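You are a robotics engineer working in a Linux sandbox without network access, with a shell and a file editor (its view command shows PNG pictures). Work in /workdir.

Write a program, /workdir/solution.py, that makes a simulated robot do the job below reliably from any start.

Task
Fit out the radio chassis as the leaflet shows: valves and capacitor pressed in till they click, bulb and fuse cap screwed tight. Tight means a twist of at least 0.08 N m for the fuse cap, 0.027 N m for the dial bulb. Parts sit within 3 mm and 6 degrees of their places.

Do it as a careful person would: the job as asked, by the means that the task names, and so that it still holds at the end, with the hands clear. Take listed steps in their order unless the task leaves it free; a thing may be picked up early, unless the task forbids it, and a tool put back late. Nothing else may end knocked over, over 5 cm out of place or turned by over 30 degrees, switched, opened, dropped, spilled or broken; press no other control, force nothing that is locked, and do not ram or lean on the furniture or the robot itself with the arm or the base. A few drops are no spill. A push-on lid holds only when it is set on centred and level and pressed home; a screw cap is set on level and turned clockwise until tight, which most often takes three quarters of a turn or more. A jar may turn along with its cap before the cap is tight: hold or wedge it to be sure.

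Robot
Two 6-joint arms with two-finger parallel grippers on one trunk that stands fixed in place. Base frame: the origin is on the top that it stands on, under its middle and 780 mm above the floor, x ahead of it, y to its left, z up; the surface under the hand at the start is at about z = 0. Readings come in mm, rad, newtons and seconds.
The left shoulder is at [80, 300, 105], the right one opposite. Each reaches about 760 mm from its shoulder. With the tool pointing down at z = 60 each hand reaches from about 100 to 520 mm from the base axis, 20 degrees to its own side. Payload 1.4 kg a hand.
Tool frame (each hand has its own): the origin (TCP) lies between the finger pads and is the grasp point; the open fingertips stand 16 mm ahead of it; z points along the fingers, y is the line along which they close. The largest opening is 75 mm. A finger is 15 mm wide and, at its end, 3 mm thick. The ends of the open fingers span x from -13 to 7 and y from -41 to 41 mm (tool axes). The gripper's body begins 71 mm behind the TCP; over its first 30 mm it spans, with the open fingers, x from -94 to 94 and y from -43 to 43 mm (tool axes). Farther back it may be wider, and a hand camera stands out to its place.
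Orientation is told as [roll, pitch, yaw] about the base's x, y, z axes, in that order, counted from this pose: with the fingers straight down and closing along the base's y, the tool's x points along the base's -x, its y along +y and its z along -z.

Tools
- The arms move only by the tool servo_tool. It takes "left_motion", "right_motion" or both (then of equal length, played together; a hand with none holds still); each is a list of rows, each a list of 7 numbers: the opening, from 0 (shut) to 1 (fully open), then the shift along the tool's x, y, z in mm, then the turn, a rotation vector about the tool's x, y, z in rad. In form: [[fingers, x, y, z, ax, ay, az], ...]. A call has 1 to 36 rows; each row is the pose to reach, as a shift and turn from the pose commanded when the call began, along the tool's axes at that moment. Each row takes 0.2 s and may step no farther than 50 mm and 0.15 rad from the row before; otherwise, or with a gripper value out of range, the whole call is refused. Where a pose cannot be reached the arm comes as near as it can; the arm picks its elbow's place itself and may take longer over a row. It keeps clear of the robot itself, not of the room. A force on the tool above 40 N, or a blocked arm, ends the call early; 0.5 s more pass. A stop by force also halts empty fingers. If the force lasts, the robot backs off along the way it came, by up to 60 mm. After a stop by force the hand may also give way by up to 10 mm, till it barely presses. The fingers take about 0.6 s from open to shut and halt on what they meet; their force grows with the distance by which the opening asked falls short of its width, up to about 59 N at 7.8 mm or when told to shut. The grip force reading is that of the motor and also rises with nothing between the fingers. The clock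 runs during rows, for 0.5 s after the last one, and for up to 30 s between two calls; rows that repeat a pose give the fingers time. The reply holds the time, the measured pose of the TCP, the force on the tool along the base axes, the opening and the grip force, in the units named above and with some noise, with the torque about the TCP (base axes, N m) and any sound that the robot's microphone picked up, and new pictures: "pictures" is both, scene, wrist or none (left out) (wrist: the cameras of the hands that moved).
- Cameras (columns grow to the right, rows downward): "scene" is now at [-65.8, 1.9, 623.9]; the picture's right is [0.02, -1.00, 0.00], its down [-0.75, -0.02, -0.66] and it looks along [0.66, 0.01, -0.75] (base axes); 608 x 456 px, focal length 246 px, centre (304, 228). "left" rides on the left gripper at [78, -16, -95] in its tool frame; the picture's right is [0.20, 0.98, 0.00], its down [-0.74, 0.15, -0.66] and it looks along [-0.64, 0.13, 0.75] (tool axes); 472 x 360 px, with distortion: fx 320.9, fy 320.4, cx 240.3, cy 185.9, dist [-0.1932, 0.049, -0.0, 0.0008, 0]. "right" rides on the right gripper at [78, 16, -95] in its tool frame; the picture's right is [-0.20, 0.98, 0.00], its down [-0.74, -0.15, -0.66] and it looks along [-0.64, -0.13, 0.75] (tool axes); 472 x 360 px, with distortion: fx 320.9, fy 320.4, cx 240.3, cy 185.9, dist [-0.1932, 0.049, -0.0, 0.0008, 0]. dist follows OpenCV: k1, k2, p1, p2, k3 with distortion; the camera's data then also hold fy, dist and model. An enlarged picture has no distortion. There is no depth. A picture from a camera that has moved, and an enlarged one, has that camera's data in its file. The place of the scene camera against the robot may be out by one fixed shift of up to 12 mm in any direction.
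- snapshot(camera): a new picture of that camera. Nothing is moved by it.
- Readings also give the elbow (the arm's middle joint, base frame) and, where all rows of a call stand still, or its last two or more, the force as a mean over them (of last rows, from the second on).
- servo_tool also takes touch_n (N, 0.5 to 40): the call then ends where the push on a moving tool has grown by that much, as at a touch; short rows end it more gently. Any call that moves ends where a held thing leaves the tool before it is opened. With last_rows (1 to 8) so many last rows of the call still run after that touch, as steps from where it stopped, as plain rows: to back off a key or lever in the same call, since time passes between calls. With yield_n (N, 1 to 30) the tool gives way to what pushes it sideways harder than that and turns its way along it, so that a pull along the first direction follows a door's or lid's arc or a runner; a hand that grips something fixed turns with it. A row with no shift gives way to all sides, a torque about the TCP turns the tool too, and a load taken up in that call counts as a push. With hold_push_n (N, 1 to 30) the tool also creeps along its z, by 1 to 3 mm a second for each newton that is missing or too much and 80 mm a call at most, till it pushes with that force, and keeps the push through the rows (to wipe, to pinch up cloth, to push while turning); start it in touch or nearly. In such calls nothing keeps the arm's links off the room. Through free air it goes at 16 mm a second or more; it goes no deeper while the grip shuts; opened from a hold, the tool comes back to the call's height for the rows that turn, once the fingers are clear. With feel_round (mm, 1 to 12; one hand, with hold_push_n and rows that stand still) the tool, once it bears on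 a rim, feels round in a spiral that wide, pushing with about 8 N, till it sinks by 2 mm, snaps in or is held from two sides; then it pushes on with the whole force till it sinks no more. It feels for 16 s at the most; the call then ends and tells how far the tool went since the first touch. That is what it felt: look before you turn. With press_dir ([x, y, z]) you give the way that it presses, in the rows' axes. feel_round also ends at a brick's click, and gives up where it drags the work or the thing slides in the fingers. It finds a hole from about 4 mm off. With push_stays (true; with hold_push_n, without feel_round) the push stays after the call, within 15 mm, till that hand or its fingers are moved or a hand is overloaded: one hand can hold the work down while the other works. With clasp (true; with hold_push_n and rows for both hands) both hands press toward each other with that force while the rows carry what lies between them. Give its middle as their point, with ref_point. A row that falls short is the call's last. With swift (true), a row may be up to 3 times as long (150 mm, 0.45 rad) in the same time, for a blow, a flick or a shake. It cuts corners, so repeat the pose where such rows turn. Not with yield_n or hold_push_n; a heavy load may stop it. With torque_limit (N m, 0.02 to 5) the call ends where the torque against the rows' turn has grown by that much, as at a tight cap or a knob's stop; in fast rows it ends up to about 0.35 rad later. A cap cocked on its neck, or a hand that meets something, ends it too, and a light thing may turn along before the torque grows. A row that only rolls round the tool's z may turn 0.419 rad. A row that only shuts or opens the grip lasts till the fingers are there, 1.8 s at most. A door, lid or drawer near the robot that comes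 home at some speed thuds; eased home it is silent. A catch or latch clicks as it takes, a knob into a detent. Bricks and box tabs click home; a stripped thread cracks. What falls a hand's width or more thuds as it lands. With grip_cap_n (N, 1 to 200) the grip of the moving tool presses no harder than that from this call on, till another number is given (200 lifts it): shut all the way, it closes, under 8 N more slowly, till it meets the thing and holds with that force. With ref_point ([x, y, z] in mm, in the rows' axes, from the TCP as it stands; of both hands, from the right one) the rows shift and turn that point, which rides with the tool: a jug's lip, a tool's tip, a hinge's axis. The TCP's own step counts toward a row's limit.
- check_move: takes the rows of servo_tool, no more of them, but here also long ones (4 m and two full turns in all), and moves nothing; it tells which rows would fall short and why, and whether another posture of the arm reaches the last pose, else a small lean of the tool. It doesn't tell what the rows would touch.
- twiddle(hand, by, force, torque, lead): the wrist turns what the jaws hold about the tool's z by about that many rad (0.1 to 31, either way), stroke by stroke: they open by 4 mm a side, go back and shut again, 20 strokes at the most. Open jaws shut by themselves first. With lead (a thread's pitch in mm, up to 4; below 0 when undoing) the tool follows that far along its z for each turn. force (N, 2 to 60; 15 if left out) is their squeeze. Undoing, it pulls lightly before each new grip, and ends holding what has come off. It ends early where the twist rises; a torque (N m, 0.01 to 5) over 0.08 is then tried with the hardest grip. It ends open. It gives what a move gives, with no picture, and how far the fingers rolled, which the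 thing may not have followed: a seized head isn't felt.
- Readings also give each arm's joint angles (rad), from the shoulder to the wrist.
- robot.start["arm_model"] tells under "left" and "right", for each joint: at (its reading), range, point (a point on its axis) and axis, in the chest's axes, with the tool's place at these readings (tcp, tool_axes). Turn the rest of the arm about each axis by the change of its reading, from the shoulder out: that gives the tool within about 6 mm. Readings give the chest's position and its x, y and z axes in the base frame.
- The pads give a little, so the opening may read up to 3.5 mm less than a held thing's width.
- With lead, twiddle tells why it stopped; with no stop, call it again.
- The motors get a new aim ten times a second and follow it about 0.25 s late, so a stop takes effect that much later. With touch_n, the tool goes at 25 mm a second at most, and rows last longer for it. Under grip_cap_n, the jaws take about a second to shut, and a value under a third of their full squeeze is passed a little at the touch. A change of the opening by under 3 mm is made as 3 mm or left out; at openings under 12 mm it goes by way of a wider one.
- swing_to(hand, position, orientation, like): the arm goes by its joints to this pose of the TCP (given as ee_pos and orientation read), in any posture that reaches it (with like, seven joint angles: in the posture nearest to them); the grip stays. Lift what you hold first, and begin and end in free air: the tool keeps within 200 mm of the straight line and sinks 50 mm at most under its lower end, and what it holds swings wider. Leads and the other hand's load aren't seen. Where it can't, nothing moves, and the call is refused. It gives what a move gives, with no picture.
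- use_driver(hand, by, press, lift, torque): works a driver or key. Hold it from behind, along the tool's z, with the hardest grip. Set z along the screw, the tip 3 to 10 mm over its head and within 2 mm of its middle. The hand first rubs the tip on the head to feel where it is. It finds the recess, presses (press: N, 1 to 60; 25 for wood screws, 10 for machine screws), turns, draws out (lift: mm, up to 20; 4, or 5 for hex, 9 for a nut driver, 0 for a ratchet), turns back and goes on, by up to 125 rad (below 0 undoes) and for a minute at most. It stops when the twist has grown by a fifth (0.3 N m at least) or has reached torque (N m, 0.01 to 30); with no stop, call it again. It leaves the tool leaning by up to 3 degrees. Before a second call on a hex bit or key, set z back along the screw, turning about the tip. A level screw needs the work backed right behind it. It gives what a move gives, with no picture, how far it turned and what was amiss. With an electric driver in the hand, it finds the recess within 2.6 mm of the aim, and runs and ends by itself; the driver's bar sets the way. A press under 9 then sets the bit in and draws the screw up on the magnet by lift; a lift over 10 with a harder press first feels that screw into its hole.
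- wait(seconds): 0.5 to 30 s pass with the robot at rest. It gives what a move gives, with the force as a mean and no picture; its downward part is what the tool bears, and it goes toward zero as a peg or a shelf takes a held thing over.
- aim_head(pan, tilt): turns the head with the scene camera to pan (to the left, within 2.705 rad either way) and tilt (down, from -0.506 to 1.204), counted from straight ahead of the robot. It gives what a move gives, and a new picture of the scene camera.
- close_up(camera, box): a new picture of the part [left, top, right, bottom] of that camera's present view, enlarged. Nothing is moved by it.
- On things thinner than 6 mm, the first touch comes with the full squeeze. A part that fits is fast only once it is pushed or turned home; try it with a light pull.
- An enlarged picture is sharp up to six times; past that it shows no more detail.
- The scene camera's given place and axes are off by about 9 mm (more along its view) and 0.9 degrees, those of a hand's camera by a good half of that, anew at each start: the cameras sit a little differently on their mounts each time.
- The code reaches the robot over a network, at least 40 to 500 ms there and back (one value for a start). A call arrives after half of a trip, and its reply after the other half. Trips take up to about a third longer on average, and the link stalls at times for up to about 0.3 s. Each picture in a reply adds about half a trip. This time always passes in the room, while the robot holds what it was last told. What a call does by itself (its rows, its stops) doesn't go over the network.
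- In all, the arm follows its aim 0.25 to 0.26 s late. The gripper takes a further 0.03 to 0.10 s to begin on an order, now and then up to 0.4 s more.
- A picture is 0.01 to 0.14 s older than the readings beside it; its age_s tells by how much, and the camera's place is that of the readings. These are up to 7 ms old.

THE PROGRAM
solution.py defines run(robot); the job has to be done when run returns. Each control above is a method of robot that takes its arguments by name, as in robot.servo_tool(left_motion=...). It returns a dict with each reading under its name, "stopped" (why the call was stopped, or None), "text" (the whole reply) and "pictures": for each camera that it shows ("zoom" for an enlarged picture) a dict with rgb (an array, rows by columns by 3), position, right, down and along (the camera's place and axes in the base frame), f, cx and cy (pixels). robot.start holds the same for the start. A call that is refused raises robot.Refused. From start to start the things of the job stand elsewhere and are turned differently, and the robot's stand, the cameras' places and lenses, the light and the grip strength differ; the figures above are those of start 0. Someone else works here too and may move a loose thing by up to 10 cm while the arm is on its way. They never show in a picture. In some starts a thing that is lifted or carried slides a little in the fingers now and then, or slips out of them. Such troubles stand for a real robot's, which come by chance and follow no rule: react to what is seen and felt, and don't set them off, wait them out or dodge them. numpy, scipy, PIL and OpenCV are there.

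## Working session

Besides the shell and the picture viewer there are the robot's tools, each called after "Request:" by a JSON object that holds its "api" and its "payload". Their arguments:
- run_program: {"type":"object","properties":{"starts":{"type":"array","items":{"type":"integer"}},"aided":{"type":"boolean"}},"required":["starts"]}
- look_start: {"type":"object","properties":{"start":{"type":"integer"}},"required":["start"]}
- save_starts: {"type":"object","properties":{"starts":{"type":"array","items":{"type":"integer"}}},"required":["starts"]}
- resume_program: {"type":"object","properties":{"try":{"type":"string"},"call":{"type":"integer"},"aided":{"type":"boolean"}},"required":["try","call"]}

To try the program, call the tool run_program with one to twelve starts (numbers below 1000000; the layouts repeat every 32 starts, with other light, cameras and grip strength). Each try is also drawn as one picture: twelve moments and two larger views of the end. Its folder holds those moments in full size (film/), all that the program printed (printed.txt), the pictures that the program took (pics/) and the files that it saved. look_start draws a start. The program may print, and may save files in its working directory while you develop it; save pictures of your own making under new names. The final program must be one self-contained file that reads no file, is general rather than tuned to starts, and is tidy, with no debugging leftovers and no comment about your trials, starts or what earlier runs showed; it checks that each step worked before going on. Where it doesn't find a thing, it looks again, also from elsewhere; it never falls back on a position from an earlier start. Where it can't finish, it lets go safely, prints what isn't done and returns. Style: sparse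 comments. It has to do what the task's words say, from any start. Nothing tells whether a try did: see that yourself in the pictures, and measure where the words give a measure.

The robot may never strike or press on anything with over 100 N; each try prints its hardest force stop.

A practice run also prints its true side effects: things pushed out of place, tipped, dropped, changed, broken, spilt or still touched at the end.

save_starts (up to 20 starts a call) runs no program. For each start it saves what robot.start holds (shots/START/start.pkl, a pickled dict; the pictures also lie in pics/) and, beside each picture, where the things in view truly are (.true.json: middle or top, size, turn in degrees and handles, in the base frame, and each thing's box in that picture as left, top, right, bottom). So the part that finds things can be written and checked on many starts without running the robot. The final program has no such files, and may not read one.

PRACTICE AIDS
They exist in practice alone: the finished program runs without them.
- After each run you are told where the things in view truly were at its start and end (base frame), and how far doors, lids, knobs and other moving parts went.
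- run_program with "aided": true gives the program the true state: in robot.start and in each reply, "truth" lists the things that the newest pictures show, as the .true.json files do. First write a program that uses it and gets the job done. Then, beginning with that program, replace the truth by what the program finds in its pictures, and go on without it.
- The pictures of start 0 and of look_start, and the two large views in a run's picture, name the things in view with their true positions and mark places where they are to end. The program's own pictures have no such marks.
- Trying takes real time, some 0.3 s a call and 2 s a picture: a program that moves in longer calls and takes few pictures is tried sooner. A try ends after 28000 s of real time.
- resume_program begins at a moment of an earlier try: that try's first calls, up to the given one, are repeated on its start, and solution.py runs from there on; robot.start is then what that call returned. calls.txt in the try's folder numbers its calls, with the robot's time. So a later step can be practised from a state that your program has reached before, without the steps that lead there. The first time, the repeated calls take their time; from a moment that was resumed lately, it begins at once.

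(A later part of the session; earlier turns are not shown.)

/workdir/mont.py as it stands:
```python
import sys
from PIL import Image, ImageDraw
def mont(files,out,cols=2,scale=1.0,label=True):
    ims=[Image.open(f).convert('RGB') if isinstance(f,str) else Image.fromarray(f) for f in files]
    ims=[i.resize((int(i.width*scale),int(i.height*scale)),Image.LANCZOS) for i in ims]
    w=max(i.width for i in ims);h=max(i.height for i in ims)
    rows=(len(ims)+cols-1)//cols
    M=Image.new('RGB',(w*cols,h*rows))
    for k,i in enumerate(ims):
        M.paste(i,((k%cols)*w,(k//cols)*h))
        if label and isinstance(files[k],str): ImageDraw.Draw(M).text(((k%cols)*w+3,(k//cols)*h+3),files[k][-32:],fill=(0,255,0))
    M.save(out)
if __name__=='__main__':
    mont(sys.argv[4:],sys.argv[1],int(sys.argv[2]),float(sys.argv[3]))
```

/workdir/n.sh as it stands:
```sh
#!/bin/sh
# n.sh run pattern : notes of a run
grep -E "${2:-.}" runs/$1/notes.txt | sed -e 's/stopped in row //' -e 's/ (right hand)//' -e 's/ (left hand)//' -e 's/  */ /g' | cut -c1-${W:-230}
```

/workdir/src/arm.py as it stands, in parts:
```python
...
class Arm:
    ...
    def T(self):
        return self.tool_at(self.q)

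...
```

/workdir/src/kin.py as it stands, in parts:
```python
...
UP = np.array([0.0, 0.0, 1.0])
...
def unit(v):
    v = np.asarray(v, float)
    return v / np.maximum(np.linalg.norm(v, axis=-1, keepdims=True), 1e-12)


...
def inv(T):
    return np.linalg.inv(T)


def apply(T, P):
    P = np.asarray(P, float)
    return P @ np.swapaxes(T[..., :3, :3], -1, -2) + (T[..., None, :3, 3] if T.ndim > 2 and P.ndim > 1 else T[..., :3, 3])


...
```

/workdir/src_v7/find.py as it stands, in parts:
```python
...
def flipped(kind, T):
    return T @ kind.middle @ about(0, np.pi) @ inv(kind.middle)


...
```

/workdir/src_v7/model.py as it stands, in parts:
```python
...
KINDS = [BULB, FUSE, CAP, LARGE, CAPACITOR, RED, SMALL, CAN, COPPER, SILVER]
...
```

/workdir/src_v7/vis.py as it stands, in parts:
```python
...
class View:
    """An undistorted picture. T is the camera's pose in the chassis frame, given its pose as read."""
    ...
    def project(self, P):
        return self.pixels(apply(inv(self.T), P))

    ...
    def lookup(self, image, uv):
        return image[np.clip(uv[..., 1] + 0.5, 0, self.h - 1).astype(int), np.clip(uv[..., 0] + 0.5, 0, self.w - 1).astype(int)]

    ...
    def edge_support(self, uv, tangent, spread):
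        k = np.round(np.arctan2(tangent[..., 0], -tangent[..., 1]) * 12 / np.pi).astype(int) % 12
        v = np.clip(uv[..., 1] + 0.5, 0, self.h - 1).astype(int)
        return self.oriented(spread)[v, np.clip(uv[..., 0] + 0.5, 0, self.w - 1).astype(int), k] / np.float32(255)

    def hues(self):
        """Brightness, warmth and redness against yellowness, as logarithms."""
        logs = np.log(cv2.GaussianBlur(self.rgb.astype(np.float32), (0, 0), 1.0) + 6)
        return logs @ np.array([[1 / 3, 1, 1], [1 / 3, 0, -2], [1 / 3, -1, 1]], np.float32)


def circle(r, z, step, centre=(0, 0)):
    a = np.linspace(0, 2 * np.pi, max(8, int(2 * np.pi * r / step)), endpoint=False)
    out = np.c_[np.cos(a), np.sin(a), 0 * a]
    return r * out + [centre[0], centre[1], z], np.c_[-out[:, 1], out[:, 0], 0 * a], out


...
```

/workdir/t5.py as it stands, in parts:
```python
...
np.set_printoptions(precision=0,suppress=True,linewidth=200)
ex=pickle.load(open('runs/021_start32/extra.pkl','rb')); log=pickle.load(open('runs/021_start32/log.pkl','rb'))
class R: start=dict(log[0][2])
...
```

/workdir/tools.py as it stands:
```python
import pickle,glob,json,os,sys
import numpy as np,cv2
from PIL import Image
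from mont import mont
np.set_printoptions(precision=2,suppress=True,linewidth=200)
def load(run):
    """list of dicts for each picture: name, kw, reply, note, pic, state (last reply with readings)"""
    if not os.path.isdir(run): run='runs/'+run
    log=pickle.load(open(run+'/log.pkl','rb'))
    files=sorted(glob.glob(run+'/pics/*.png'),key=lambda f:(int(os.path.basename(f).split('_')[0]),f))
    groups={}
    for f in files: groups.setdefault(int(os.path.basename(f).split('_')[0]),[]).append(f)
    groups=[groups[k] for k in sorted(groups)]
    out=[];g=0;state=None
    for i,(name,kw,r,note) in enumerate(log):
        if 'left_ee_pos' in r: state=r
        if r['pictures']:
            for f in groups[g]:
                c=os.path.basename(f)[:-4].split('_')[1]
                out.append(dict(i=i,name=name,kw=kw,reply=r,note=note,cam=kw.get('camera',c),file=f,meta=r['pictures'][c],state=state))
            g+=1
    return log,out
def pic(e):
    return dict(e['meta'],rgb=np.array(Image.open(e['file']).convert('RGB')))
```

```bash
cd /workdir && W=260 ./n.sh 022_start42 'survey|move|TROUBLE' | tail -22 | cut -c1-220; cat src/find.py
```

```text
725 confirm screening can 0.73 313 flip -42.79 moved [ 0.69 -0.12 1.38] 0.4
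755 move screening can right level 0 cost 0.8 tilt 30 for right
758 confirm screening can 0.85 310 flip -56.76 moved [-0.84 -0.52 -0.21] 0.64
788 move copper coil right level 0 cost 0.7 tilt 20 for copper coil
790 confirm copper coil 0.91 152 flip -5.32 moved [ 2.35 -0.1 -0.54] 0.34
820 move silver coil left level 0 cost 0.4 tilt 20 for silver coil
822 confirm silver coil 0.73 152 flip 5.26 moved [-0.67 -0.32 -2.13] 0.16
822 TROUBLE the silver coil cannot be got at
862 survey 14 silver coil 0.00 [ 49. 393. 28.] [-0. 0. -1.]
864 TROUBLE the silver coil cannot be got at
903 survey 14 silver coil 0.03 [ 50. 393. 29.] [-0. 0. -1.]
905 TROUBLE the silver coil cannot be got at
945 survey 14 silver coil 0.03 [ 50. 393. 29.] [-0. 0. -1.]
947 TROUBLE the silver coil cannot be got at
986 survey 14 silver coil 0.00 [ 49. 393. 29.] [-0. 0. -1.]
988 TROUBLE the silver coil cannot be got at
1027 survey 14 silver coil 0.03 [ 50. 393. 29.] [-0. 0. -1.]
1029 TROUBLE the silver coil cannot be got at
1069 survey 14 silver coil 0.03 [ 50. 393. 29.] [-0. 0. -1.]
1071 TROUBLE the silver coil cannot be got at
1110 survey 14 silver coil 0.01 [ 49. 393. 29.] [-0. 0. -1.]
1112 TROUBLE the silver coil cannot be got at


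# ---------------------------------------------------------------- finding the parts

AREA = ([-280, -520], [230, 520])


def grid(lo, hi, step):
    return np.stack(np.meshgrid(*(np.arange(a, b + 1e-6, step) for a, b in zip(lo, hi)), indexing='ij'), -1).reshape(-1, len(lo))


def board_hue(views):
    """The board's colour in these views of one camera; all other colours are told against it."""
    P = grid([-110, -370, BOARD], [110, 370, BOARD], 8)
    found = []
    for view in views:
        uv = view.project(P)
        seen = view.shows(uv) & ~hidden(P, view.T[:3, 3], view.covers + FURNITURE, 3)
        found.append(view.lookup(view.hues(), uv[seen]))
    return np.median(np.vstack(found), 0)


def prepare(view, hue):
    """Sorts the pixels by colour, and notes how far the view reaches at each."""
    hues = view.hues() - hue.astype(np.float32)
    warmth, redness = hues[..., 1], hues[..., 2]
    maps = [np.min([np.minimum(hues[..., k] - lo, hi - hues[..., k]) / soft for k, ((lo, hi), soft) in
                    enumerate(zip(ranges, (0.3, 0.08, 0.08)))], 0) for ranges in COLOURS.values()]
    view.colours = np.stack([(255 * np.clip(m + 0.5, 0, 1)).astype(np.uint8) for m in maps], -1)
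    view.bare = (warmth > -0.09) & (warmth < 0.55) & (np.abs(redness + 0.15 * warmth) < 0.11) & (hues[..., 0] > -1.0)
    rays = view.rays(grid([0.5, 0.5], [view.h, view.w], 2)[:, ::-1]) * view.f / 0.55
    share = np.ones(len(rays))
    for block, T in FURNITURE:
        share = np.minimum(share, block.entry(apply(inv(T), view.T[:3, 3]), rays @ T[:3, :3], 2))
    view.depth = cv2.resize((share * view.f / 0.55).reshape(-1, (view.w + 1) // 2).astype(np.int16), (view.w, view.h),
                            interpolation=cv2.INTER_NEAREST)
    for block, T in view.covers:
        blank(view, block, T, 5)
    return view


def prepared(views):
    hue = board_hue(views)
    return [prepare(view, hue) for view in views]


def blank(view, block, T, border):
    """Takes what the body covers out of the view."""
    P = apply(inv(view.T) @ T, block.points)
    if P[:, 2].max() > 20:
        outline = [cv2.convexHull(np.round(view.pixels(np.maximum(P, [-np.inf, -np.inf, 5]))).astype(np.int32))]
        cv2.fillPoly(view.depth, outline, 0)
        cv2.polylines(view.depth, outline, True, 0, 2 * border)


class Stencil:
    """A few points of a kind's contour for each side from which it may be seen, to try many poses at once."""

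    POINTS, SPOTS = 56, 10
    made = {}

    def __init__(self, kind):
        self.kind, found = kind, []
        for rise in np.radians(np.arange(-85, 90, 10)):
            for turn in np.radians(np.arange(-37.5, 45, 15) if kind.square else [0]):
                eye = apply(kind.middle @ about(2, turn) @ about(1, -rise), [400, 0, 0])
                P, tangent = kind.contour(eye, 1.0)
                order = np.cumsum(np.linalg.norm(np.cross(tangent, unit(eye - P)), axis=1))
                chosen = np.searchsorted(order, (np.arange(self.POINTS) + 0.5) / self.POINTS * order[-1])
                found.append([P[chosen], tangent[chosen]])
        self.contours = np.array(found, np.float32)
        self.heights = (np.arange(self.SPOTS) + 0.5) / self.SPOTS * kind.length
        self.radii = np.interp(self.heights, *np.array(kind.outline).T)

    @classmethod
    def of(cls, kind):
        if kind not in cls.made:
            cls.made[kind] = cls(kind)
        return cls.made[kind]

    def tally(self, poses, view, edges):
        """For each pose, the sums of colour matches, of their weights, of edge matches and of theirs."""
        kind, T = self.kind, (inv(view.T) @ poses).astype(np.float32)
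        eye = unit(np.einsum('kij,ki->kj', T[:, :3, :3], -apply(T, kind.middle[:3, 3])))
        rise, bearing = np.arcsin(eye[:, 2]), np.arctan2(eye[:, 1], eye[:, 0])
        across = unit(np.cross(T[:, :3, 3], T[:, :3, 2]))[:, None] * (-1) ** np.arange(self.SPOTS)[:, None]
        axis = T[:, None, :3, 3] + self.heights[:, None] * T[:, None, :3, 2]
        met = self.heights + self.radii * np.tan(rise)[:, None]
        colour = kind.colours[np.searchsorted(kind.borders, met)]
        row, column, weight = self.places(view, axis + 0.4 * self.radii[:, None] * across, kind.radius)
        if 'metal' == list(COLOURS)[kind.colours[-1]]:
            # upright sides mirror the table
            weight = weight * np.where((poses[:, 2:3, 2] > 0.7) & (met < kind.length), 0.05, 1)
        inside = view.colours[row, column, colour]
        row, column, clear = self.places(view, axis + (kind.radius * (1 + 0.3 * kind.square) + 4) * across, kind.radius)
        sums = [((inside - 0.7 * clear * view.colours[row, column, colour]) * weight).mean(1) / 255, weight.mean(1)]
        if not edges:
            return sums + [0 * rise, 0 * rise]
        index, turn = np.clip(np.degrees(rise) / 10 + 9, 0, 17).astype(int), bearing
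        if kind.square:
            turn = np.round(bearing / (np.pi / 2)) * np.pi / 2
            index = 6 * index + np.clip(np.degrees(bearing - turn) / 15 + 3, 0, 5).astype(int)
        P, tangent = np.moveaxis(self.contours[index] @ np.swapaxes(T[:, :3, :3] @ about(2, turn)[:, :3, :3].astype(np.float32), 1, 2)[:, None], 1, 0)
        P = P + T[:, None, :3, 3]
        d = tangent[..., :2] * P[..., 2:] - P[..., :2] * tangent[..., 2:]
        k = np.round(np.arctan2(d[..., 0], -d[..., 1]) * 12 / np.pi).astype(int) % 12
        row, column, weight = self.places(view, P, 4)
        return sums + [(view.oriented(2)[row, column, k] * weight).mean(1) / 255, weight.mean(1)]

    @staticmethod
    def places(view, P, slack):
        uv = view.pixels(P)
        row, column = (np.clip(uv[..., k] + 0.5, 0, size - 1).astype(int) for k, size in ((1, view.h), (0, view.w)))
        return row, column, (view.shows(uv) & (P[..., 2] > 30) & (P[..., 2] < view.depth[row, column] + slack)).astype(np.float32)

    def match(self, poses, views, edges=True):
        """How well the colours and the edges agree with each pose, in 0..1, and how many views' worth show it."""
        sums, middles = np.zeros((4, len(poses))), apply(poses, self.kind.middle[:3, 3])
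        for view in views:
            P = apply(inv(view.T), middles)
            near = np.flatnonzero(view.shows(view.pixels(P), -20) & (P[:, 2] > 30) & (P[:, 2] < view.f / 0.5))
            for chunk in np.array_split(near, len(near) // 2000 + 1) if len(near) else []:
                sums[:, chunk] += self.tally(poses[chunk], view, edges)
        return (sums[0] + 0.03) / (sums[1] + 0.15), (sums[2] + 0.06) / (sums[3] + 0.3), sums[3 if edges else 1]

    def score(self, poses, views):
        colour, edge, _ = self.match(poses, views)
        return 0.35 * colour + 0.65 * edge

    def climb(self, T, views):
        """The best pose round about, and its score."""
        rng, spread = np.random.default_rng(0), leeway(self.kind, T)
        for scale in (1, 0.6, 0.35, 0.2):
            poses = displaced(self.kind, T, np.vstack([np.zeros(6), rng.normal(size=(120, 6)) * spread * scale]), np.eye(3))
            score = self.score(poses, views)
            T = poses[score.argmax()]
        return T, score.max()


def flipped(kind, T):
    return T @ kind.middle @ about(0, np.pi) @ inv(kind.middle)


def leeway(kind, T):
    """How a resting part may differ from a rough pose."""
    if abs(T[2, 2]) > 0.8:
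        return np.array([3, 3, 0.8, 0.005, 0.005, 0.2])
    ends = apply(T, [[x, y, z] for x in (-12, 12) for y in (-12, 12) for z in (-5, kind.length + 5)])
    floors = floor_at(ends[:, 0], ends[:, 1])
    return np.array([3, 3, 1, 0.03, 0.03, 0.12] if floors.min() == floors.max() < PLATE else [3, 3, 4, 0.15, 0.15, 0.12])


def candidates(kind, views, solids, count):
    """The likeliest resting poses of a part of this kind."""
    stencil, xy = Stencil.of(kind), grid(*AREA, 4.0)
    spots = np.c_[xy, floor_at(*xy.T)]
    found = []
    for tilt, turns in [(0, np.arange(0, 1.57, 0.26) if kind.square else [0]), (np.pi / 2, np.arange(0, 6.28, np.pi / 15))]:
        height = kind.radius if tilt else kind.length / 2
        shapes = shift(height * UP) @ about(2, np.array(turns, float)) @ about(1, tilt) @ inv(kind.middle)
        probes = [shift(spots) @ shape for shape in shapes[::8]]
        seeds = spots[np.max([stencil.match(poses, views, False)[0] for poses in probes], 0) > 0.35]
        seeds = seeds[np.min([solid.distance((seeds + height * UP).astype(np.float32)) for solid in solids], 0) > kind.radius - 7]
        if not len(seeds):
            continue
        scores = np.array([stencil.score(shift(seeds) @ shape, views) for shape in shapes])
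        for _ in range(count):
            turn, k = np.unravel_index(scores.argmax(), scores.shape)
            if scores[turn, k] > 0.35:
                T = shift(seeds[k]) @ shapes[turn]
                found += [stencil.climb(way, views) for way in ([T, flipped(kind, T)] if tilt else [T])]
            scores[:, np.linalg.norm(seeds - seeds[k], axis=1) < 15] = 0
    return sorted(found, key=lambda f: -f[1])


def appraise(kind, T, views, bodies):
    """Fits a rough pose to the views that show it; gives the pose and how far above the usual it scores."""
    stencil = Stencil.of(kind)
    views = [view for view in views if stencil.match(T[None], [view])[2][0] > 0.4]
    if not views:
        return T, -1.0
    T = fit_part(kind, T, views, leeway(kind, T), [2, 1, 0.6], bodies).T
    fits = [fit_part(kind, T, [view], np.r_[1, 1, 0.5, [0.01] * 3], [1, 0.6], bodies) for view in views]
    fine = np.average([fit.score for fit in fits], weights=[fit.count + 1 for fit in fits])
    return T, (fine + stencil.score(T[None], views)[0]) / 2 - kind.usual


def search(views, known):
    """Finds the whole kit in the views, first where the known parts were."""
    wanted, parts, bodies, solids = list(KIT), [], FURNITURE + COLLARS[-2:], list(BULK)

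    def accept(part):
        parts.append(part)
        wanted.remove(part.kind)
        bodies.append((part.kind.block, part.T))
        solids.append(part.kind.solid(part.T))
        for view in views:
            blank(view, *bodies[-1], 1)

    def fits_in(kind, T):
        balls = kind.balls()
        return kind in wanted and clearance([(apply(T, balls[:, :3])[None], balls[:, 3])], solids, 0)[0] > -7.5

    def sift(pool, least):
        pool = [(kind, *appraise(kind, T, views, bodies)) for kind, T in pool]
        while pool := [entry for entry in pool if entry[2] > -0.2 and fits_in(*entry[:2])]:
            kind, T, merit = max(pool, key=lambda entry: entry[2] + entry[0].radius * entry[0].length / 20000)
            if merit < least:
                break
            accept(Part(kind, T))
            parts[-1].merit = merit  # DEV
            pool = [(k, *appraise(k, P, views, bodies)) if np.linalg.norm((P - T)[:3, 3]) < 130 and fits_in(k, P) else (k, P, m)
                    for k, P, m in pool]

    for part in known:
        if floor_at(*part.T[:2, 3]) == PLATE:
            accept(part)
    sift([(part.kind, part.T) for part in known if part not in parts], -0.08)
    for _ in range(2):
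        pool = []
        for kind in [kind for kind in KINDS if kind in wanted]:
            found = [f for f in candidates(kind, views, solids, 4 + 2 * wanted.count(kind)) if fits_in(kind, f[0])]
            pool += [(kind, T) for T, score in found[:3 + 3 * wanted.count(kind)] if score > kind.usual - 0.15]
        sift(pool, -0.13)
    return parts


class Clutter:
    """Whatever else stands on the table: the room that no view shows bare table through."""

    LO, HI, STEP = np.array([-250, -700, 2.5]), np.array([290, 650, 163]), 5.0

    def __init__(self, views, feet):
        shape = ((self.HI - self.LO) // self.STEP + 1).astype(int)
        free, foreign = np.zeros((2, *shape), np.uint8)
        xy = grid(self.LO[:2], self.HI[:2], self.STEP)
        bare = [cv2.morphologyEx(view.bare.astype(np.uint8), cv2.MORPH_OPEN, np.ones((3, 3))) > 0 for view in views]

        def votes(view, mask, z):
            P = apply(inv(view.T), np.c_[xy, np.full(len(xy), z)])
            row, column, seen = Stencil.places(view, P, 0)
            return (mask[row, column] & (seen > 0)).reshape(shape[:2])

        _, labels, stats, _ = cv2.connectedComponentsWithStats((sum(votes(v, b, 0) for v, b in zip(views, bare)) > 1).astype(np.uint8))
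        top = np.zeros(shape[:2], np.uint8)
        cv2.fillPoly(top, [cv2.convexHull(cv2.findNonZero((labels == 1 + stats[1:, 4].argmax()).astype(np.uint8)))], 1)
        for view, mask in zip(views, bare):
            ends = view.on_plane(grid([0, 0], [view.h - 1, view.w - 1], 1)[:, ::-1], 0).reshape(view.h, view.w, 3)
            cells = np.clip((ends[..., :2] - self.LO[:2]) / self.STEP + 0.5, 0, shape[:2] - 1).astype(int)
            strange = ~mask & (top[cells[..., 0], cells[..., 1]] > 0) & (view.depth >= view.depth.max())
            for k in range(shape[2]):
                free[..., k] += votes(view, mask, self.LO[2] + k * self.STEP)
                foreign[..., k] += votes(view, strange, self.LO[2] + k * self.STEP)
        taken = (foreign > 1) & (foreign > 4 * free)
        # what is low on the board is shadow
        taken[..., :6] = np.where((floor_at(*xy.T) > 0).reshape(shape[0], -1, 1), taken[..., 2:7].all(2, keepdims=True), taken[..., :6])
        taken &= (np.linalg.norm(xy[:, None] - feet, axis=2).min(1) > 120).reshape(shape[0], -1, 1)
        taken = ndimage.binary_opening(np.logical_and.accumulate(taken, 2), np.ones((2, 2, 1)))
        self.heights = taken.sum(2) * self.STEP
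        self.field = (ndimage.distance_transform_edt(~taken, self.STEP) - self.STEP / 2).astype(np.float32)
        self.give = 0.0

    def distance(self, P):
        inside = np.clip(P, self.LO, self.HI - 1)
        near = ndimage.map_coordinates(self.field, np.moveaxis((inside - self.LO) / self.STEP, -1, 0), order=1, mode='nearest')
        return near + np.linalg.norm(P - inside, axis=-1) + self.give
```

```bash
cd /workdir && ./py mont.py tmp/m.png 4 1 runs/022_start42/d0822_confirm.jpg runs/022_start32/d0941_confirm.jpg runs/022_start32/d0944_confirm.jpg runs/022_start32/d0947_confirm.jpg runs/022_start32/d0967_confirm.jpg runs/022_start32/d1000_confirm.jpg runs/022_start45/d0884_confirm.jpg runs/022_start42/d0790_confirm.jpg; cat > t7.py <<'E'
import pickle,sys
for run in sys.argv[2:]:
    log=pickle.load(open('runs/'+run+'/log.pkl','rb')); last=None
    for i,l in enumerate(log):
        for o in l[2].get('truth') or []:
            if sys.argv[1] in o['name']:
                s=(tuple(round(v) for v in o['centre']),o['yaw'],o.get('tilt'))
                if last is None or abs(s[0][0]-last[0][0])+abs(s[0][1]-last[0][1])+abs(s[0][2]-last[0][2])>8 or abs((s[2] or 0)-(last[2] or 0))>10: print(run,i,o['name'],s); last=s
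E
./py t7.py silver 022_start42 022_start32; W=200 ./n.sh 022_start32 . | sed -n '/DONE copper/,$p' | grep -v inspect | head -50
```

```text
022_start42 0 silver coil ((440, 313, 28), 0.0, 0)
022_start32 3 silver coil ((228, 437, 13), -37.0, 90)
022_start32 954 silver coil ((229, 438, 42), -145.0, 90)
022_start32 956 silver coil ((151, 151, 44), 2.0, 90)
022_start32 958 silver coil ((152, 151, 23), 73.0, 91)
022_start32 959 silver coil ((153, 150, 15), 77.0, 92)
022_start32 973 silver coil ((153, 152, 38), 117.0, 90)
022_start32 975 silver coil ((184, -14, 44), 117.0, 91)
022_start32 977 silver coil ((185, -13, 26), -156.0, 90)
022_start32 978 silver coil ((186, -12, 15), 118.0, 90)
022_start32 988 silver coil ((185, -12, 41), -66.0, 90)
022_start32 990 silver coil ((186, 115, 40), 18.0, 58)
022_start32 991 silver coil ((153, 153, 54), 57.0, 0)
022_start32 993 silver coil ((154, 153, 38), 57.0, 1)
022_start32 994 silver coil ((154, 152, 28), 57.0, 0)
022_start32 1004 silver coil ((153, 151, 57), 58.0, 0)
022_start32 1006 silver coil ((350, 89, 122), 0.0, 1)
022_start32 1010 silver coil ((350, 90, 102), 0.0, 0)
022_start32 1014 silver coil ((351, 88, 94), 0.0, 0)
022_start32 1016 silver coil ((351, 89, 85), 0.0, 1)
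934 DONE copper coil copper coil
938 move silver coil left level 1 cost 4.7 tilt 55 for silver coil
941 confirm silver coil 0.7 118 flip 12.71 moved [ 0.04 -0.5 0.4 ] 1.7
941 move silver coil left level 2 cost 7.4 tilt 90 for silver coil
944 confirm silver coil 0.69 107 flip 13.85 moved [-0.99 3.52 0.88] 0.79
944 move silver coil left level 1 cost 5.1 tilt 55 for silver coil
947 confirm silver coil 0.75 118 flip 3.52 moved [ 0.35 -3.18 2.7 ] 0.63
947 move silver coil left level 2 cost 7.8 tilt 90 for silver coil
950 confirm silver coil 0.68 136 flip -7.25 moved [-0.5 3.11 0.82] 0.76
952 at [ 0.11 -0.2 -0.28] | F [0.8, 0.1, 2.2] M [-0.01, 0.08, 0.0] o 36.6 g 0 
955 hold 0.73 99 slid [0.98 0.25 1.36] 3.72 | F [0.1, -0.4, -3.5] M [0.0, 0.01, -0.02] o 25.1 g 59 
957 hold 0.83 97 slid [ 0.11 -0.19 -1.58] 1.98 | F [-1.2, 2.6, -1.3] M [-0.04, 0.02, -0.04] o 25.1 g 59 
960 down [-0.23 -0.17 2.26] [ 0. -1. 0.] | F [0.5, -1.7, 5.6] M [0.19, 0.02, -0.02] o 25.1 g 59 
962 move silver coil right level 1 cost 4.2 tilt -48 for silver coil
967 confirm silver coil 0.72 122 flip 8.04 moved [-3.37 1.02 0.57] 0.31
967 move silver coil right level 2 cost 7.5 tilt 110 for silver coil
969 confirm silver coil 0.89 136 flip -7.76 moved [-0.01 -1.05 -1.05] 1.0
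971 at [1.05 0.68 0.18] | F [-0.1, 1.7, 1.9] M [-0.07, 0.03, 0.03] o 37.2 g 0 
974 hold 0.88 106 slid [-0.26 -0.04 -0.97] 0.31 | F [0.1, 0.7, -3.0] M [0.0, -0.04, -0.01] o 25.1 g 59 
976 hold 0.88 104 slid [ 0.08 0.03 -0.3 ] 0.22 | F [1.7, 4.3, -0.2] M [-0.05, 0.01, -0.05] o 25.1 g 59 
979 down [0.9 0.36 0.17] [-0. 1. 0.] | F [0.0, -0.1, 3.1] M [-0.03, -0.03, -0.02] o 25.1 g 59 
981 move silver coil left level 1 cost 4.2 tilt -48 for silver coil
984 confirm silver coil 0.83 152 flip -6.7 moved [-0.42 -1.94 1.25] 0.54
986 at [-0.86 -0.42 0.32] | F [0.6, 1.9, 1.8] M [-0.01, 0.02, -0.08] o 37.2 g 0 
989 hold 0.92 66 slid [-0.28 -0.1 -1.39] 0.28 | F [0.0, -0.1, -2.5] M [-0.05, -0.04, 0.01] o 25.1 g 59 
992 hold 0.87 66 slid [0.03 0.08 0.1 ] 0.15 | F [-0.6, 0.2, 0.4] M [0.01, -0.04, -0.04] o 25.1 g 59 
995 down [-0.78 -1.71 3.58] [0.01 0.01 1. ] | F [0.1, -0.1, 2.4] M [0.09, -0.02, -0.03] o 25.1 g 59 
997 move silver coil left level 0 cost 0.6 tilt 20 for silver coil
1000 confirm silver coil 0.81 152 flip -4.82 moved [1.98 0.67 0.81] 0.23
1002 at [-0.11 -0.22 0.2 ] | F [0.0, -3.4, 1.6] M [0.09, -0.01, 0.06] o 37.2 g 0 
1005 hold 0.91 117 slid [ 0.24 -0.02 -0.93] 0.29 | F [-0.3, 0.9, -2.7] M [-0.07, 0.01, -0.02] o 25.1 g 59 
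1007 hold 0.83 116 slid [ 0.32 -0.06 -0.13] 0.12 | F [-5.9, 1.5, -3.7] M [0.03, -0.06, 0.02] o 25.1 g 60 
1009 sight 0.81 329 [-0.6 -0. 0.49] tries 1
1009 hold 0.82 118 slid [ 0.03 -0.04 -0. ] 0.13 | F [-5.9, 1.5, -3.7] M [0.03, -0.06, 0.02] o 25.1 g 60 
1009 FOOT [-0.09 0.62 36.27] [-0. 0.] true [ 0.5 -0.4 35.5] 0.0 1
1012 sight 0.85 261 [0.21 0.58 0.28] tries 1
1012 hold 0.93 76 slid [ 0.01 -0.04 -0.28] 0.03 | F [0.0, -0.2, 1.4] M [0.0, 0.03, 0.04] o 25.1 g 59 
1012 FOOT [-0.98 1.5 17.56] [ 0. -0.] true [-0.5 0.6 16.5] 0.0 0
1018 sight 0.85 195 [-0.07 -0.12 0.03] tries 1
1018 hold 0.93 41 slid [ 0.15 -0.09 -0.1 ] 0.1 | F [0.5, -0.6, 4.9] M [0.17, 0.11, -0.01] o 25.1 g 59 
1018 FOOT [-0.27 0.56 0.24] [-0. 0.] true [ 0.5 -0.4 -0.5] 0.0 1
1019 sink 4 [-0.17 0.47 0.04] | F [-3.4, 1.8, 5.8] M [0.1, 0.03, -0.01] o 25.1 g 58 
1021 sight 0.84 194 [-0.11 0.06 0.19] tries 1
1021 hold 0.94 41 slid [ 0.17 -0. -0.14] 0.16 | F [-3.4, 1.8, 5.8] M [0.1, 0.03, -0.01] o 25.1 g 58 
1021 FOOT [-0.22 0.74 0.31] [-0. -0.] true [ 0.5 -0.4 -0.5] 0.0 1
1026 sight 0.83 261 [-0.19 0.01 -0.44] tries 1
1026 EXAMINE 0.81 93 [-0.35 -0.14 -0.5 ] [ 0.02 -0.01] true [ 0.5 -1.4 -0.5] 0.0 0
1026 DONE silver coil silver coil
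1030 END t 1878 real 3745 cpu 324 MB 319
```

View /workdir/tmp/m.png

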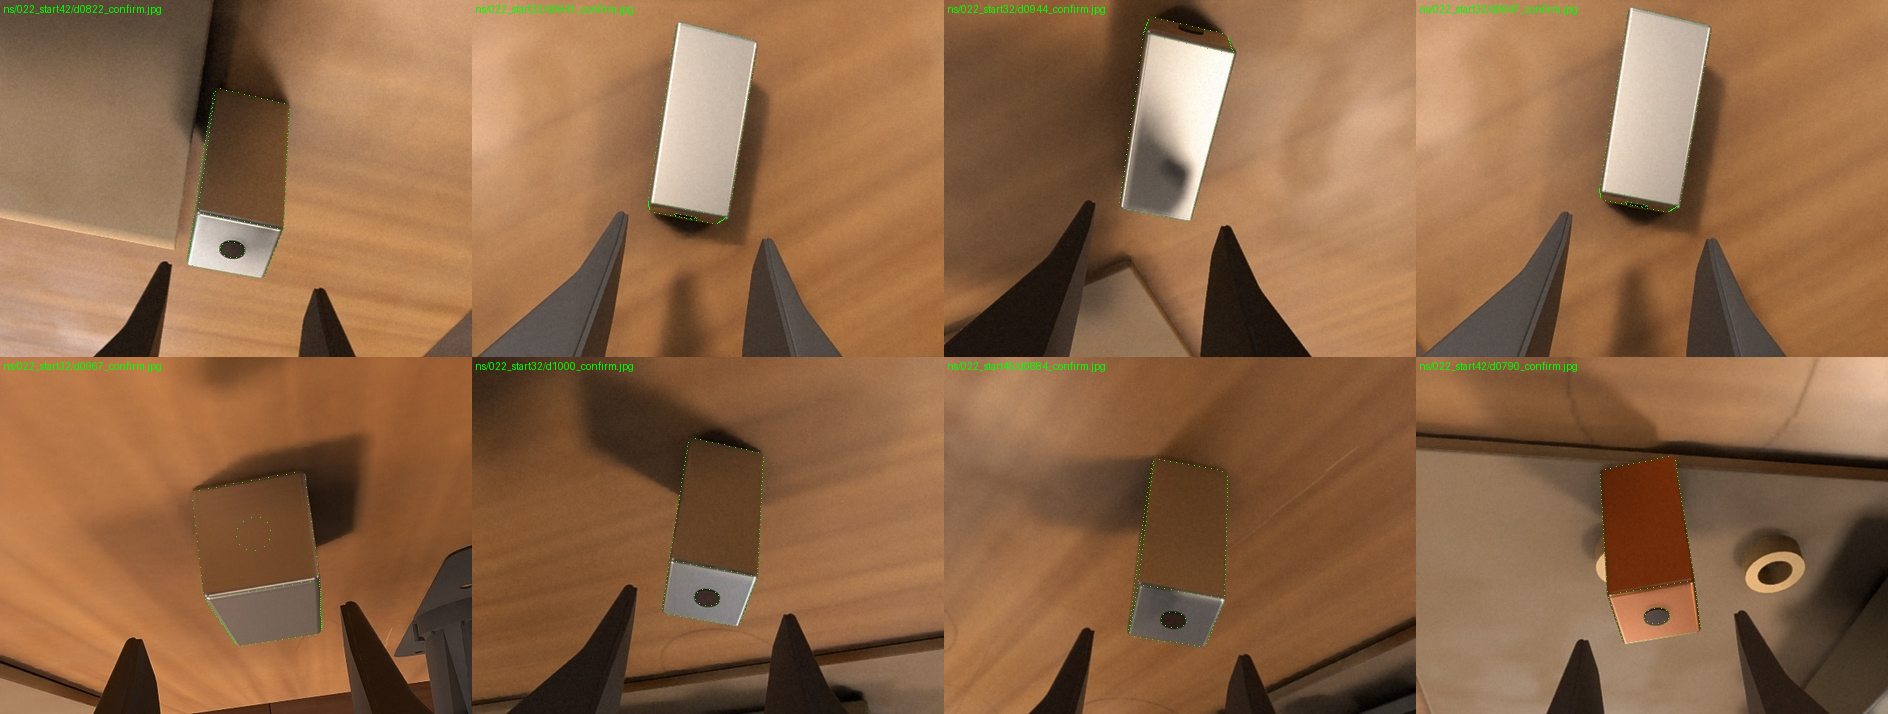

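```bash
cd /workdir && W=220 ./n.sh 022_start43 . | tail -14; cat src/vis.py | sed -n 1,140p; cat lib.py st.py
```

```text
338 confirm fuse cap 0.85 101 flip 14.66 moved [-0.85 -0.78 2.71] 0.36
338 move fuse cap right level 0 cost 0.4 tilt 20 for fuse
340 confirm fuse cap 0.89 120 flip 16.98 moved [ 0.96 1.27 -2.35] 0.35
340 move fuse cap right level 2 cost 10.4 tilt -125 for fuse
342 confirm fuse cap 0.95 145 flip -17.64 moved [ 1.77 -0.43 2.2 ] 0.39
344 at [-0.35 0.31 0.1 ] | F [-3.9, -0.5, -0.4] M [0.0, 0.07, 0.07] o 38.1 g 0 
347 hold 0.92 52 slid [ 0.22 -0.29 -0.67] 0.2 | F [-0.7, -0.8, -2.4] M [0.0, -0.06, 0.04] o 25.8 g 58 
347 TROUBLE no place to set the fuse cap down
348 TROUBLE no place to set the fuse cap down
349 TROUBLE no place to set the fuse cap down
350 TROUBLE no place to set the fuse cap down
351 TROUBLE no place to set the fuse cap down
351 FAILED the fuse cap does not get home
360 END t 711 real 1753 cpu 196 MB 301

# ---------------------------------------------------------------- pictures

def camera_pose(pic):
    R = np.array([pic['right'], pic['down'], pic['along']], float).T
    return pose(Rot.from_matrix(R).as_matrix(), pic['position'])


class View:
    """An undistorted picture. T is the camera's pose in the chassis frame, given its pose as read."""

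    def __init__(self, pic):
        self.rgb = np.asarray(pic['rgb'], np.uint8)
        self.h, self.w = self.rgb.shape[:2]
        self.f = pic['f']
        self.c = np.array([pic['cx'], pic['cy']]) - 0.5
        self.given = camera_pose(pic)
        self.T = self.given
        self.tone = np.log(cv2.GaussianBlur(self.rgb.astype(np.float32), (0, 0), 0.7) + 30)
        self.covers = []
        self.colours = self.depth = None
        self.cache = {}

    def pixels(self, Pc):
        return self.c + self.f * Pc[..., :2] / np.maximum(Pc[..., 2:], 1.0)

    def project(self, P):
        return self.pixels(apply(inv(self.T), P))

    def rays(self, uv):
        uv = np.asarray(uv, float)
        return np.concatenate([(uv - self.c) / self.f, np.ones(uv.shape[:-1] + (1,))], -1) @ self.T[:3, :3].T

    def on_plane(self, uv, z):
        d = self.rays(uv)
        return self.T[:3, 3] + d * ((z - self.T[2, 3]) / np.minimum(d[..., 2:], -1e-6))

    def shows(self, uv, border=2):
        ok = (uv[..., 0] > border) & (uv[..., 0] < self.w - 1 - border)
        ok &= (uv[..., 1] > border) & (uv[..., 1] < self.h - 1 - border)
        return ok

    def lookup(self, image, uv):
        return image[np.clip(uv[..., 1] + 0.5, 0, self.h - 1).astype(int), np.clip(uv[..., 0] + 0.5, 0, self.w - 1).astype(int)]

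    def edges_along(self, uv, normal, reach):
        """The strongest edges on each normal: their offsets in pixels and their strengths in 0..1."""
        s = np.arange(-np.ceil(reach) - 2, np.ceil(reach) + 3)
        line = uv[:, None] + s[None, :, None] * normal[:, None]
        along = normal[:, None, ::-1] * [1, -1]
        prof = sum(cv2.remap(self.tone, (line + k * along).astype(np.float32), None, cv2.INTER_LINEAR,
                             borderMode=cv2.BORDER_REPLICATE) for k in (-2, -1, 0, 1, 2)) / 5
        d = prof[:, 2:] - prof[:, :-2]
        grey = d.mean(2, keepdims=True)
        mag = np.sqrt(grey[..., 0] ** 2 + 2 * ((d - grey) ** 2).sum(2))
        a, b, c = mag[:, :-2], mag[:, 1:-1], mag[:, 2:]
        peak = np.where((b > a) & (b >= c), b, 0)
        at = s[2:-2] + np.clip(0.5 * (a - c) / np.minimum(a - 2 * b + c, -1e-9), -0.5, 0.5)
        best = np.argsort(-peak, 1)[:, :6]
        peak = np.take_along_axis(peak, best, 1)
        return np.take_along_axis(at, best, 1), peak ** 2 / (peak ** 2 + 0.07 ** 2)

    def oriented(self, spread):
        """For each of 12 normal directions, how strong an edge lies within about `spread` pixels."""
        spread = int(round(spread))
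        if spread not in self.cache:
            tone = cv2.GaussianBlur(self.tone, (0, 0), 0.8)
            grey = tone.mean(2, keepdims=True)
            tone = grey / 3 ** 0.5 + 2 ** 0.5 * (tone - grey)
            gx, gy = (cv2.Sobel(tone, cv2.CV_32F, *k, scale=0.25) for k in ((1, 0), (0, 1)))
            xx, yy, xy = (cv2.GaussianBlur((p * q).sum(2), (0, 0), 1.0) for p, q in ((gx, gx), (gy, gy), (gx, gy)))
            power, angle = np.hypot(xx - yy, 2 * xy), np.arctan2(2 * xy, xx - yy)
            strength = power / (power + 0.045 ** 2)
            disc = cv2.getStructuringElement(cv2.MORPH_ELLIPSE, (2 * spread + 1,) * 2)
            maps = []
            for k in range(12):
                m = (strength * np.exp(3.0 * (np.cos(angle - k * np.pi / 6) - 1))).astype(np.float32)
                maps.append(cv2.blur(cv2.dilate(m, disc), (spread // 2 * 2 + 1,) * 2))
            self.cache[spread] = np.stack([(255 * m).astype(np.uint8) for m in maps], -1)
        return self.cache[spread]

    def edge_support(self, uv, tangent, spread):
        k = np.round(np.arctan2(tangent[..., 0], -tangent[..., 1]) * 12 / np.pi).astype(int) % 12
        v = np.clip(uv[..., 1] + 0.5, 0, self.h - 1).astype(int)
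        return self.oriented(spread)[v, np.clip(uv[..., 0] + 0.5, 0, self.w - 1).astype(int), k] / np.float32(255)

    def hues(self):
        """Brightness, warmth and redness against yellowness, as logarithms."""
        logs = np.log(cv2.GaussianBlur(self.rgb.astype(np.float32), (0, 0), 1.0) + 6)
        return logs @ np.array([[1 / 3, 1, 1], [1 / 3, 0, -2], [1 / 3, -1, 1]], np.float32)


def circle(r, z, step, centre=(0, 0)):
    a = np.linspace(0, 2 * np.pi, max(8, int(2 * np.pi * r / step)), endpoint=False)
    out = np.c_[np.cos(a), np.sin(a), 0 * a]
    return r * out + [centre[0], centre[1], z], np.c_[-out[:, 1], out[:, 0], 0 * a], out


def segment(a, b, step):
    a, b = np.asarray(a, float), np.asarray(b, float)
    n = max(1, int(np.linalg.norm(b - a) / step))
    return a + ((np.arange(n) + 0.5) / n)[:, None] * (b - a), np.tile(unit(b - a), (n, 1))


def box_edges(lo, hi, eye, step, rounded=0.0, inner=True):
    """The outline of a box as seen from the eye, and the edges inside it."""
    ends, lines = np.array([np.add(lo, rounded), np.subtract(hi, rounded)], float), []
    for k in range(3):
        across = [(k + 1) % 3, (k + 2) % 3]
        for sides in ([0, 0], [0, 1], [1, 0], [1, 1]):
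            a, b = ends.copy()
            a[across] = b[across] = ends[sides, across]
            out = np.zeros(3)
            out[across] = np.subtract(sides, 0.5)
            facing = ((eye - a) * out > 0).sum()
            if facing == 1:
                normal = np.cross(b - a, eye - a)
                out = normal * np.sign(normal @ out)
            if facing == 1 or (facing and inner):
                lines.append(segment(a + rounded * unit(out), b + rounded * unit(out), step))
    return lines


def lathe_edges(profile, marks, eye, step):
    """Outline of a turned body (profile: height, radius) and its marked circles, as seen from the eye."""
    lines, across, bearing = [], np.hypot(eye[0], eye[1]) + 1e-9, np.arctan2(eye[1], eye[0])
    normals = [unit([z1 - z0, r0 - r1]) for (z0, r0), (z1, r1) in zip(profile, profile[1:])]
    for (z0, r0), (z1, r1), (nr, nz) in zip(profile, profile[1:], normals):
        c = (r0 - nz * (eye[2] - z0) / nr) / across if abs(nr) > 1e-6 else 2
        if abs(c) < 1:
            for a in (bearing + np.arccos(c), bearing - np.arccos(c)):
                lines.append(segment([r0 * np.cos(a), r0 * np.sin(a), z0], [r1 * np.cos(a), r1 * np.sin(a), z1], step))
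    for (z, r), before, after in zip(profile[1:], normals, normals[1:]):
        P, tangent, out = circle(r, z, step)
        radial = out @ eye - r
        one, other = (n[0] * radial + n[1] * (eye[2] - z) > 0 for n in (before, after))
        keep = one | other if z in marks else one ^ other
        lines.append((P[keep], tangent[keep]))
    return lines

from tools import *
for _f in ('kin','vis','model','arm','plan','look','find','bench','job'): exec(compile(open('/workdir/src/%s.py'%_f).read(),'/workdir/src/%s.py'%_f,'exec'))
import sys,glob,pickle,numpy as np
import solution as S
from solution import *
np.set_printoptions(precision=1,suppress=True,linewidth=200)
class Dummy:
    Refused=KeyError
    log=[0]
def state(run,i):
    fs=sorted(glob.glob('/workdir/runs/%s/states/*.pkl'%run)); f=[f for f in fs if int(f.split('/')[-1][:4])<=i][-1]
    job=S._restore(Dummy(),f); log=pickle.load(open('/workdir/runs/%s/log.pkl'%run,'rb'))
    return job,log
def at(job,log,i):
    while 'left_ee_pos' not in log[i][2]: i-=1
    for a in job.arms: a.reply=log[i][2]; a.nudge=np.eye(4)
```

```bash
cd /workdir && cat > t8.py <<'E'
from lib import *
import glob
SPOT={'fuse cap':(0,10.4,11.9),'copper coil':(56,3.9,7),'silver coil':(56,3.9,7)}
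rows=[]
for run in sorted(glob.glob('runs/019_*')+glob.glob('runs/022_*')+glob.glob('runs/01[4-7]_*')):
    try: ex=pickle.load(open(run+'/extra.pkl','rb')); log,pics=load(run)
    except Exception as e: print(run,e); continue
    byi={p['i']:p for p in pics}
    for n,tag,d in ex:
        if tag!='confirm' or d['kind'] not in SPOT or n not in byi: continue
        kind=[k for k in KINDS if k.name==d['kind']][0]
        v=View(pic(byi[n])); v.T=d['view']; T=d['T']; h,r,ring=SPOT[kind.name]
        for flip,way in enumerate((T,flipped(kind,T))):
            facing=unit(apply(inv(way),v.T[:3,3])-h*UP)[2]*(1 if h else -1)
            if facing>0.02:
                b=v.hues()[...,0]
                inner,outer=(v.lookup(b,v.project(apply(way,circle(q,h,0.5)[0]))) for q in (0.55*r,ring))
                P,t,_=circle(r,h,1); uv,ah=(v.project(apply(way,p)) for p in (P,P+0.1*t))
                rows.append((kind.name,run[5:],n,flip,round(facing,2),round(float(np.median(outer)-np.median(inner)),2),round(float(np.exp(np.median(outer))-6)),round(float(v.edge_support(uv,ah-uv,3).mean()),2)))
for r in sorted(rows,key=lambda r:(r[0],r[5])): print(r)
E
./py t8.py | sed -e 's/np.float64//g'
```

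```text
runs/014_start32 [Errno 2] No such file or directory: 'runs/014_start32/extra.pkl'
('copper coil', '019_start44', 752, 1, (0.56), -0.0, 36, 0.23)
('copper coil', '019_start41', 866, 1, (0.54), 0.01, 35, 0.07)
('copper coil', '016_start38', 289, 0, (0.62), 0.26, 58, 0.92)
('copper coil', '019_start32', 810, 0, (0.61), 0.34, 69, 0.95)
('copper coil', '022_start32', 907, 0, (0.59), 0.35, 80, 0.95)
('copper coil', '022_start45', 820, 0, (0.59), 0.39, 76, 0.94)
('copper coil', '022_start35', 809, 0, (0.58), 0.41, 117, 0.97)
('copper coil', '016_start37', 178, 0, (0.6), 0.46, 203, 0.97)
('copper coil', '022_start45', 805, 0, (0.94), 0.49, 30, 0.97)
('copper coil', '022_start46', 773, 0, (0.59), 0.49, 112, 0.97)
('copper coil', '019_start45', 855, 0, (0.92), 0.5, 30, 0.97)
('copper coil', '019_start33', 781, 0, (0.61), 0.51, 175, 0.97)
('copper coil', '015_start33', 258, 0, (0.63), 0.52, 175, 0.97)
('copper coil', '019_start41', 884, 0, (0.91), 0.53, 27, 0.97)
('copper coil', '019_start41', 901, 0, (0.67), 0.53, 197, 0.96)
('copper coil', '022_start42', 790, 0, (0.62), 0.54, 126, 0.97)
('copper coil', '019_start43', 1018, 0, (0.92), 0.55, 50, 0.96)
('copper coil', '019_start44', 787, 0, (0.62), 0.55, 196, 0.96)
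('copper coil', '019_start43', 1105, 0, (0.63), 0.57, 193, 0.95)
('copper coil', '022_start34', 788, 0, (0.62), 0.57, 143, 0.97)
('copper coil', '019_start43', 1034, 0, (0.62), 0.58, 206, 0.95)
('copper coil', '019_start44', 770, 0, (0.92), 0.58, 26, 0.97)
('copper coil', '019_start45', 872, 0, (0.62), 0.61, 153, 0.96)
('copper coil', '022_start36', 809, 0, (0.64), 0.66, 128, 0.98)
('fuse cap', '019_start43', 280, 1, (0.66), -0.47, 53, 0.55)
('fuse cap', '019_start42', 500, 1, (0.62), -0.39, 55, 0.46)
('fuse cap', '022_start36', 251, 1, (0.64), -0.19, 52, 0.39)
('fuse cap', '019_start41', 316, 1, (0.06), -0.18, 86, 0.85)
('fuse cap', '015_start33', 154, 1, (0.64), -0.17, 51, 0.4)
('fuse cap', '019_start41', 357, 1, (0.68), -0.03, 63, 0.35)
('fuse cap', '022_start35', 251, 1, (0.62), -0.03, 118, 0.28)
('fuse cap', '019_start42', 433, 1, (0.61), -0.01, 62, 0.36)
('fuse cap', '019_start42', 369, 1, (0.65), 0.01, 61, 0.17)
('fuse cap', '019_start32', 267, 1, (0.62), 0.02, 86, 0.2)
('fuse cap', '019_start45', 276, 1, (0.62), 0.02, 78, 0.25)
('fuse cap', '019_start41', 324, 1, (0.06), 0.03, 78, 0.76)
('fuse cap', '019_start42', 243, 1, (0.63), 0.04, 53, 0.38)
('fuse cap', '019_start42', 435, 1, (0.63), 0.04, 59, 0.23)
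('fuse cap', '019_start42', 371, 1, (0.63), 0.06, 58, 0.19)
('fuse cap', '022_start32', 266, 1, (0.62), 0.06, 85, 0.25)
('fuse cap', '019_start33', 268, 1, (0.49), 0.07, 65, 0.38)
('fuse cap', '022_start42', 232, 1, (0.62), 0.08, 55, 0.37)
('fuse cap', '015_start32', 122, 1, (0.62), 0.1, 88, 0.24)
('fuse cap', '019_start42', 498, 1, (0.59), 0.1, 60, 0.32)
('fuse cap', '019_start45', 233, 1, (0.58), 0.1, 22, 0.26)
('fuse cap', '022_start34', 238, 1, (0.64), 0.15, 69, 0.37)
('fuse cap', '022_start45', 239, 1, (0.64), 0.18, 60, 0.29)
('fuse cap', '019_start44', 224, 1, (0.63), 0.21, 75, 0.34)
('fuse cap', '019_start34', 539, 1, (0.64), 0.22, 75, 0.38)
('fuse cap', '022_start46', 232, 1, (0.61), 0.27, 79, 0.36)
('fuse cap', '022_start43', 314, 1, (0.05), 0.45, 55, 0.86)
('fuse cap', '022_start43', 330, 1, (0.05), 0.46, 57, 0.85)
('fuse cap', '022_start43', 326, 1, (0.05), 0.48, 62, 0.86)
('fuse cap', '022_start43', 334, 1, (0.05), 0.48, 59, 0.83)
('fuse cap', '022_start43', 318, 1, (0.04), 0.49, 68, 0.86)
('fuse cap', '022_start43', 322, 1, (0.05), 0.5, 63, 0.86)
('fuse cap', '022_start43', 338, 1, (0.04), 0.5, 71, 0.84)
('fuse cap', '022_start43', 316, 1, (0.65), 2.0, 60, 0.98)
('fuse cap', '022_start43', 332, 1, (0.65), 2.03, 59, 0.98)
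('fuse cap', '022_start43', 320, 1, (0.65), 2.04, 63, 0.98)
('fuse cap', '022_start43', 324, 1, (0.64), 2.05, 61, 0.98)
('fuse cap', '022_start43', 340, 1, (0.64), 2.05, 67, 0.98)
('fuse cap', '022_start43', 312, 1, (0.65), 2.07, 61, 0.98)
('fuse cap', '022_start43', 336, 1, (0.66), 2.08, 63, 0.98)
('fuse cap', '022_start43', 328, 1, (0.66), 2.09, 60, 0.98)
('fuse cap', '022_start43', 244, 1, (0.66), 2.35, 118, 0.99)
('fuse cap', '019_start41', 312, 1, (0.67), 2.36, 76, 0.98)
('fuse cap', '022_start43', 248, 1, (0.67), 2.36, 118, 0.99)
('fuse cap', '019_start41', 320, 1, (0.68), 2.48, 113, 0.99)
('fuse cap', '019_start43', 246, 1, (0.66), 2.48, 119, 0.99)
('silver coil', '022_start32', 967, 0, (0.93), -0.03, 71, 0.02)
('silver coil', '016_start38', 219, 1, (0.19), -0.02, 54, 0.34)
('silver coil', '022_start45', 852, 1, (0.58), -0.01, 55, 0.07)
('silver coil', '016_start38', 217, 0, (0.34), 0.01, 43, 0.05)
('silver coil', '022_start32', 947, 0, (0.12), 0.02, 55, 0.81)
('silver coil', '022_start32', 969, 1, (0.55), 0.02, 68, 0.03)
('silver coil', '022_start46', 806, 1, (0.56), 0.02, 50, 0.05)
('silver coil', '019_start45', 904, 1, (0.57), 0.04, 47, 0.1)
('silver coil', '022_start32', 950, 1, (0.19), 0.07, 56, 0.72)
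('silver coil', '019_start32', 844, 0, (0.08), 0.08, 56, 0.87)
('silver coil', '022_start32', 941, 0, (0.11), 0.09, 55, 0.82)
('silver coil', '022_start32', 944, 1, (0.17), 0.13, 51, 0.79)
('silver coil', '022_start46', 841, 0, (0.62), 0.83, 105, 0.97)
('silver coil', '019_start43', 1136, 0, (0.6), 0.88, 95, 0.97)
('silver coil', '022_start45', 884, 0, (0.61), 0.88, 86, 0.96)
('silver coil', '016_start40', 204, 0, (0.62), 0.92, 248, 0.98)
('silver coil', '015_start34', 204, 0, (0.62), 0.95, 243, 0.98)
('silver coil', '016_start38', 256, 0, (0.61), 0.95, 113, 0.98)
('silver coil', '019_start45', 941, 0, (0.59), 0.95, 142, 0.98)
('silver coil', '019_start41', 933, 0, (0.63), 0.96, 233, 0.98)
('silver coil', '019_start45', 943, 0, (0.6), 0.97, 147, 0.98)
('silver coil', '022_start32', 1000, 0, (0.63), 0.97, 131, 0.98)
('silver coil', '019_start33', 813, 0, (0.61), 0.98, 233, 0.98)
('silver coil', '019_start43', 783, 0, (0.62), 1.02, 247, 0.98)
('silver coil', '019_start44', 819, 0, (0.62), 1.05, 143, 0.98)
('silver coil', '022_start36', 844, 0, (0.62), 1.1, 250, 0.98)
('silver coil', '022_start46', 823, 0, (0.93), 1.11, 66, 0.96)
('silver coil', '019_start32', 860, 0, (0.64), 1.14, 71, 0.98)
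('silver coil', '016_start35', 189, 0, (0.64), 1.16, 213, 0.98)
('silver coil', '016_start38', 237, 0, (0.92), 1.16, 56, 0.96)
('silver coil', '022_start35', 842, 0, (0.63), 1.16, 224, 0.98)
('silver coil', '016_start38', 258, 0, (0.64), 1.18, 104, 0.98)
('silver coil', '022_start45', 868, 0, (0.92), 1.18, 52, 0.95)
('silver coil', '019_start45', 922, 0, (0.92), 1.19, 55, 0.95)
('silver coil', '022_start32', 984, 0, (0.91), 1.22, 59, 0.97)
('silver coil', '022_start42', 822, 0, (0.63), 1.24, 187, 0.98)
```

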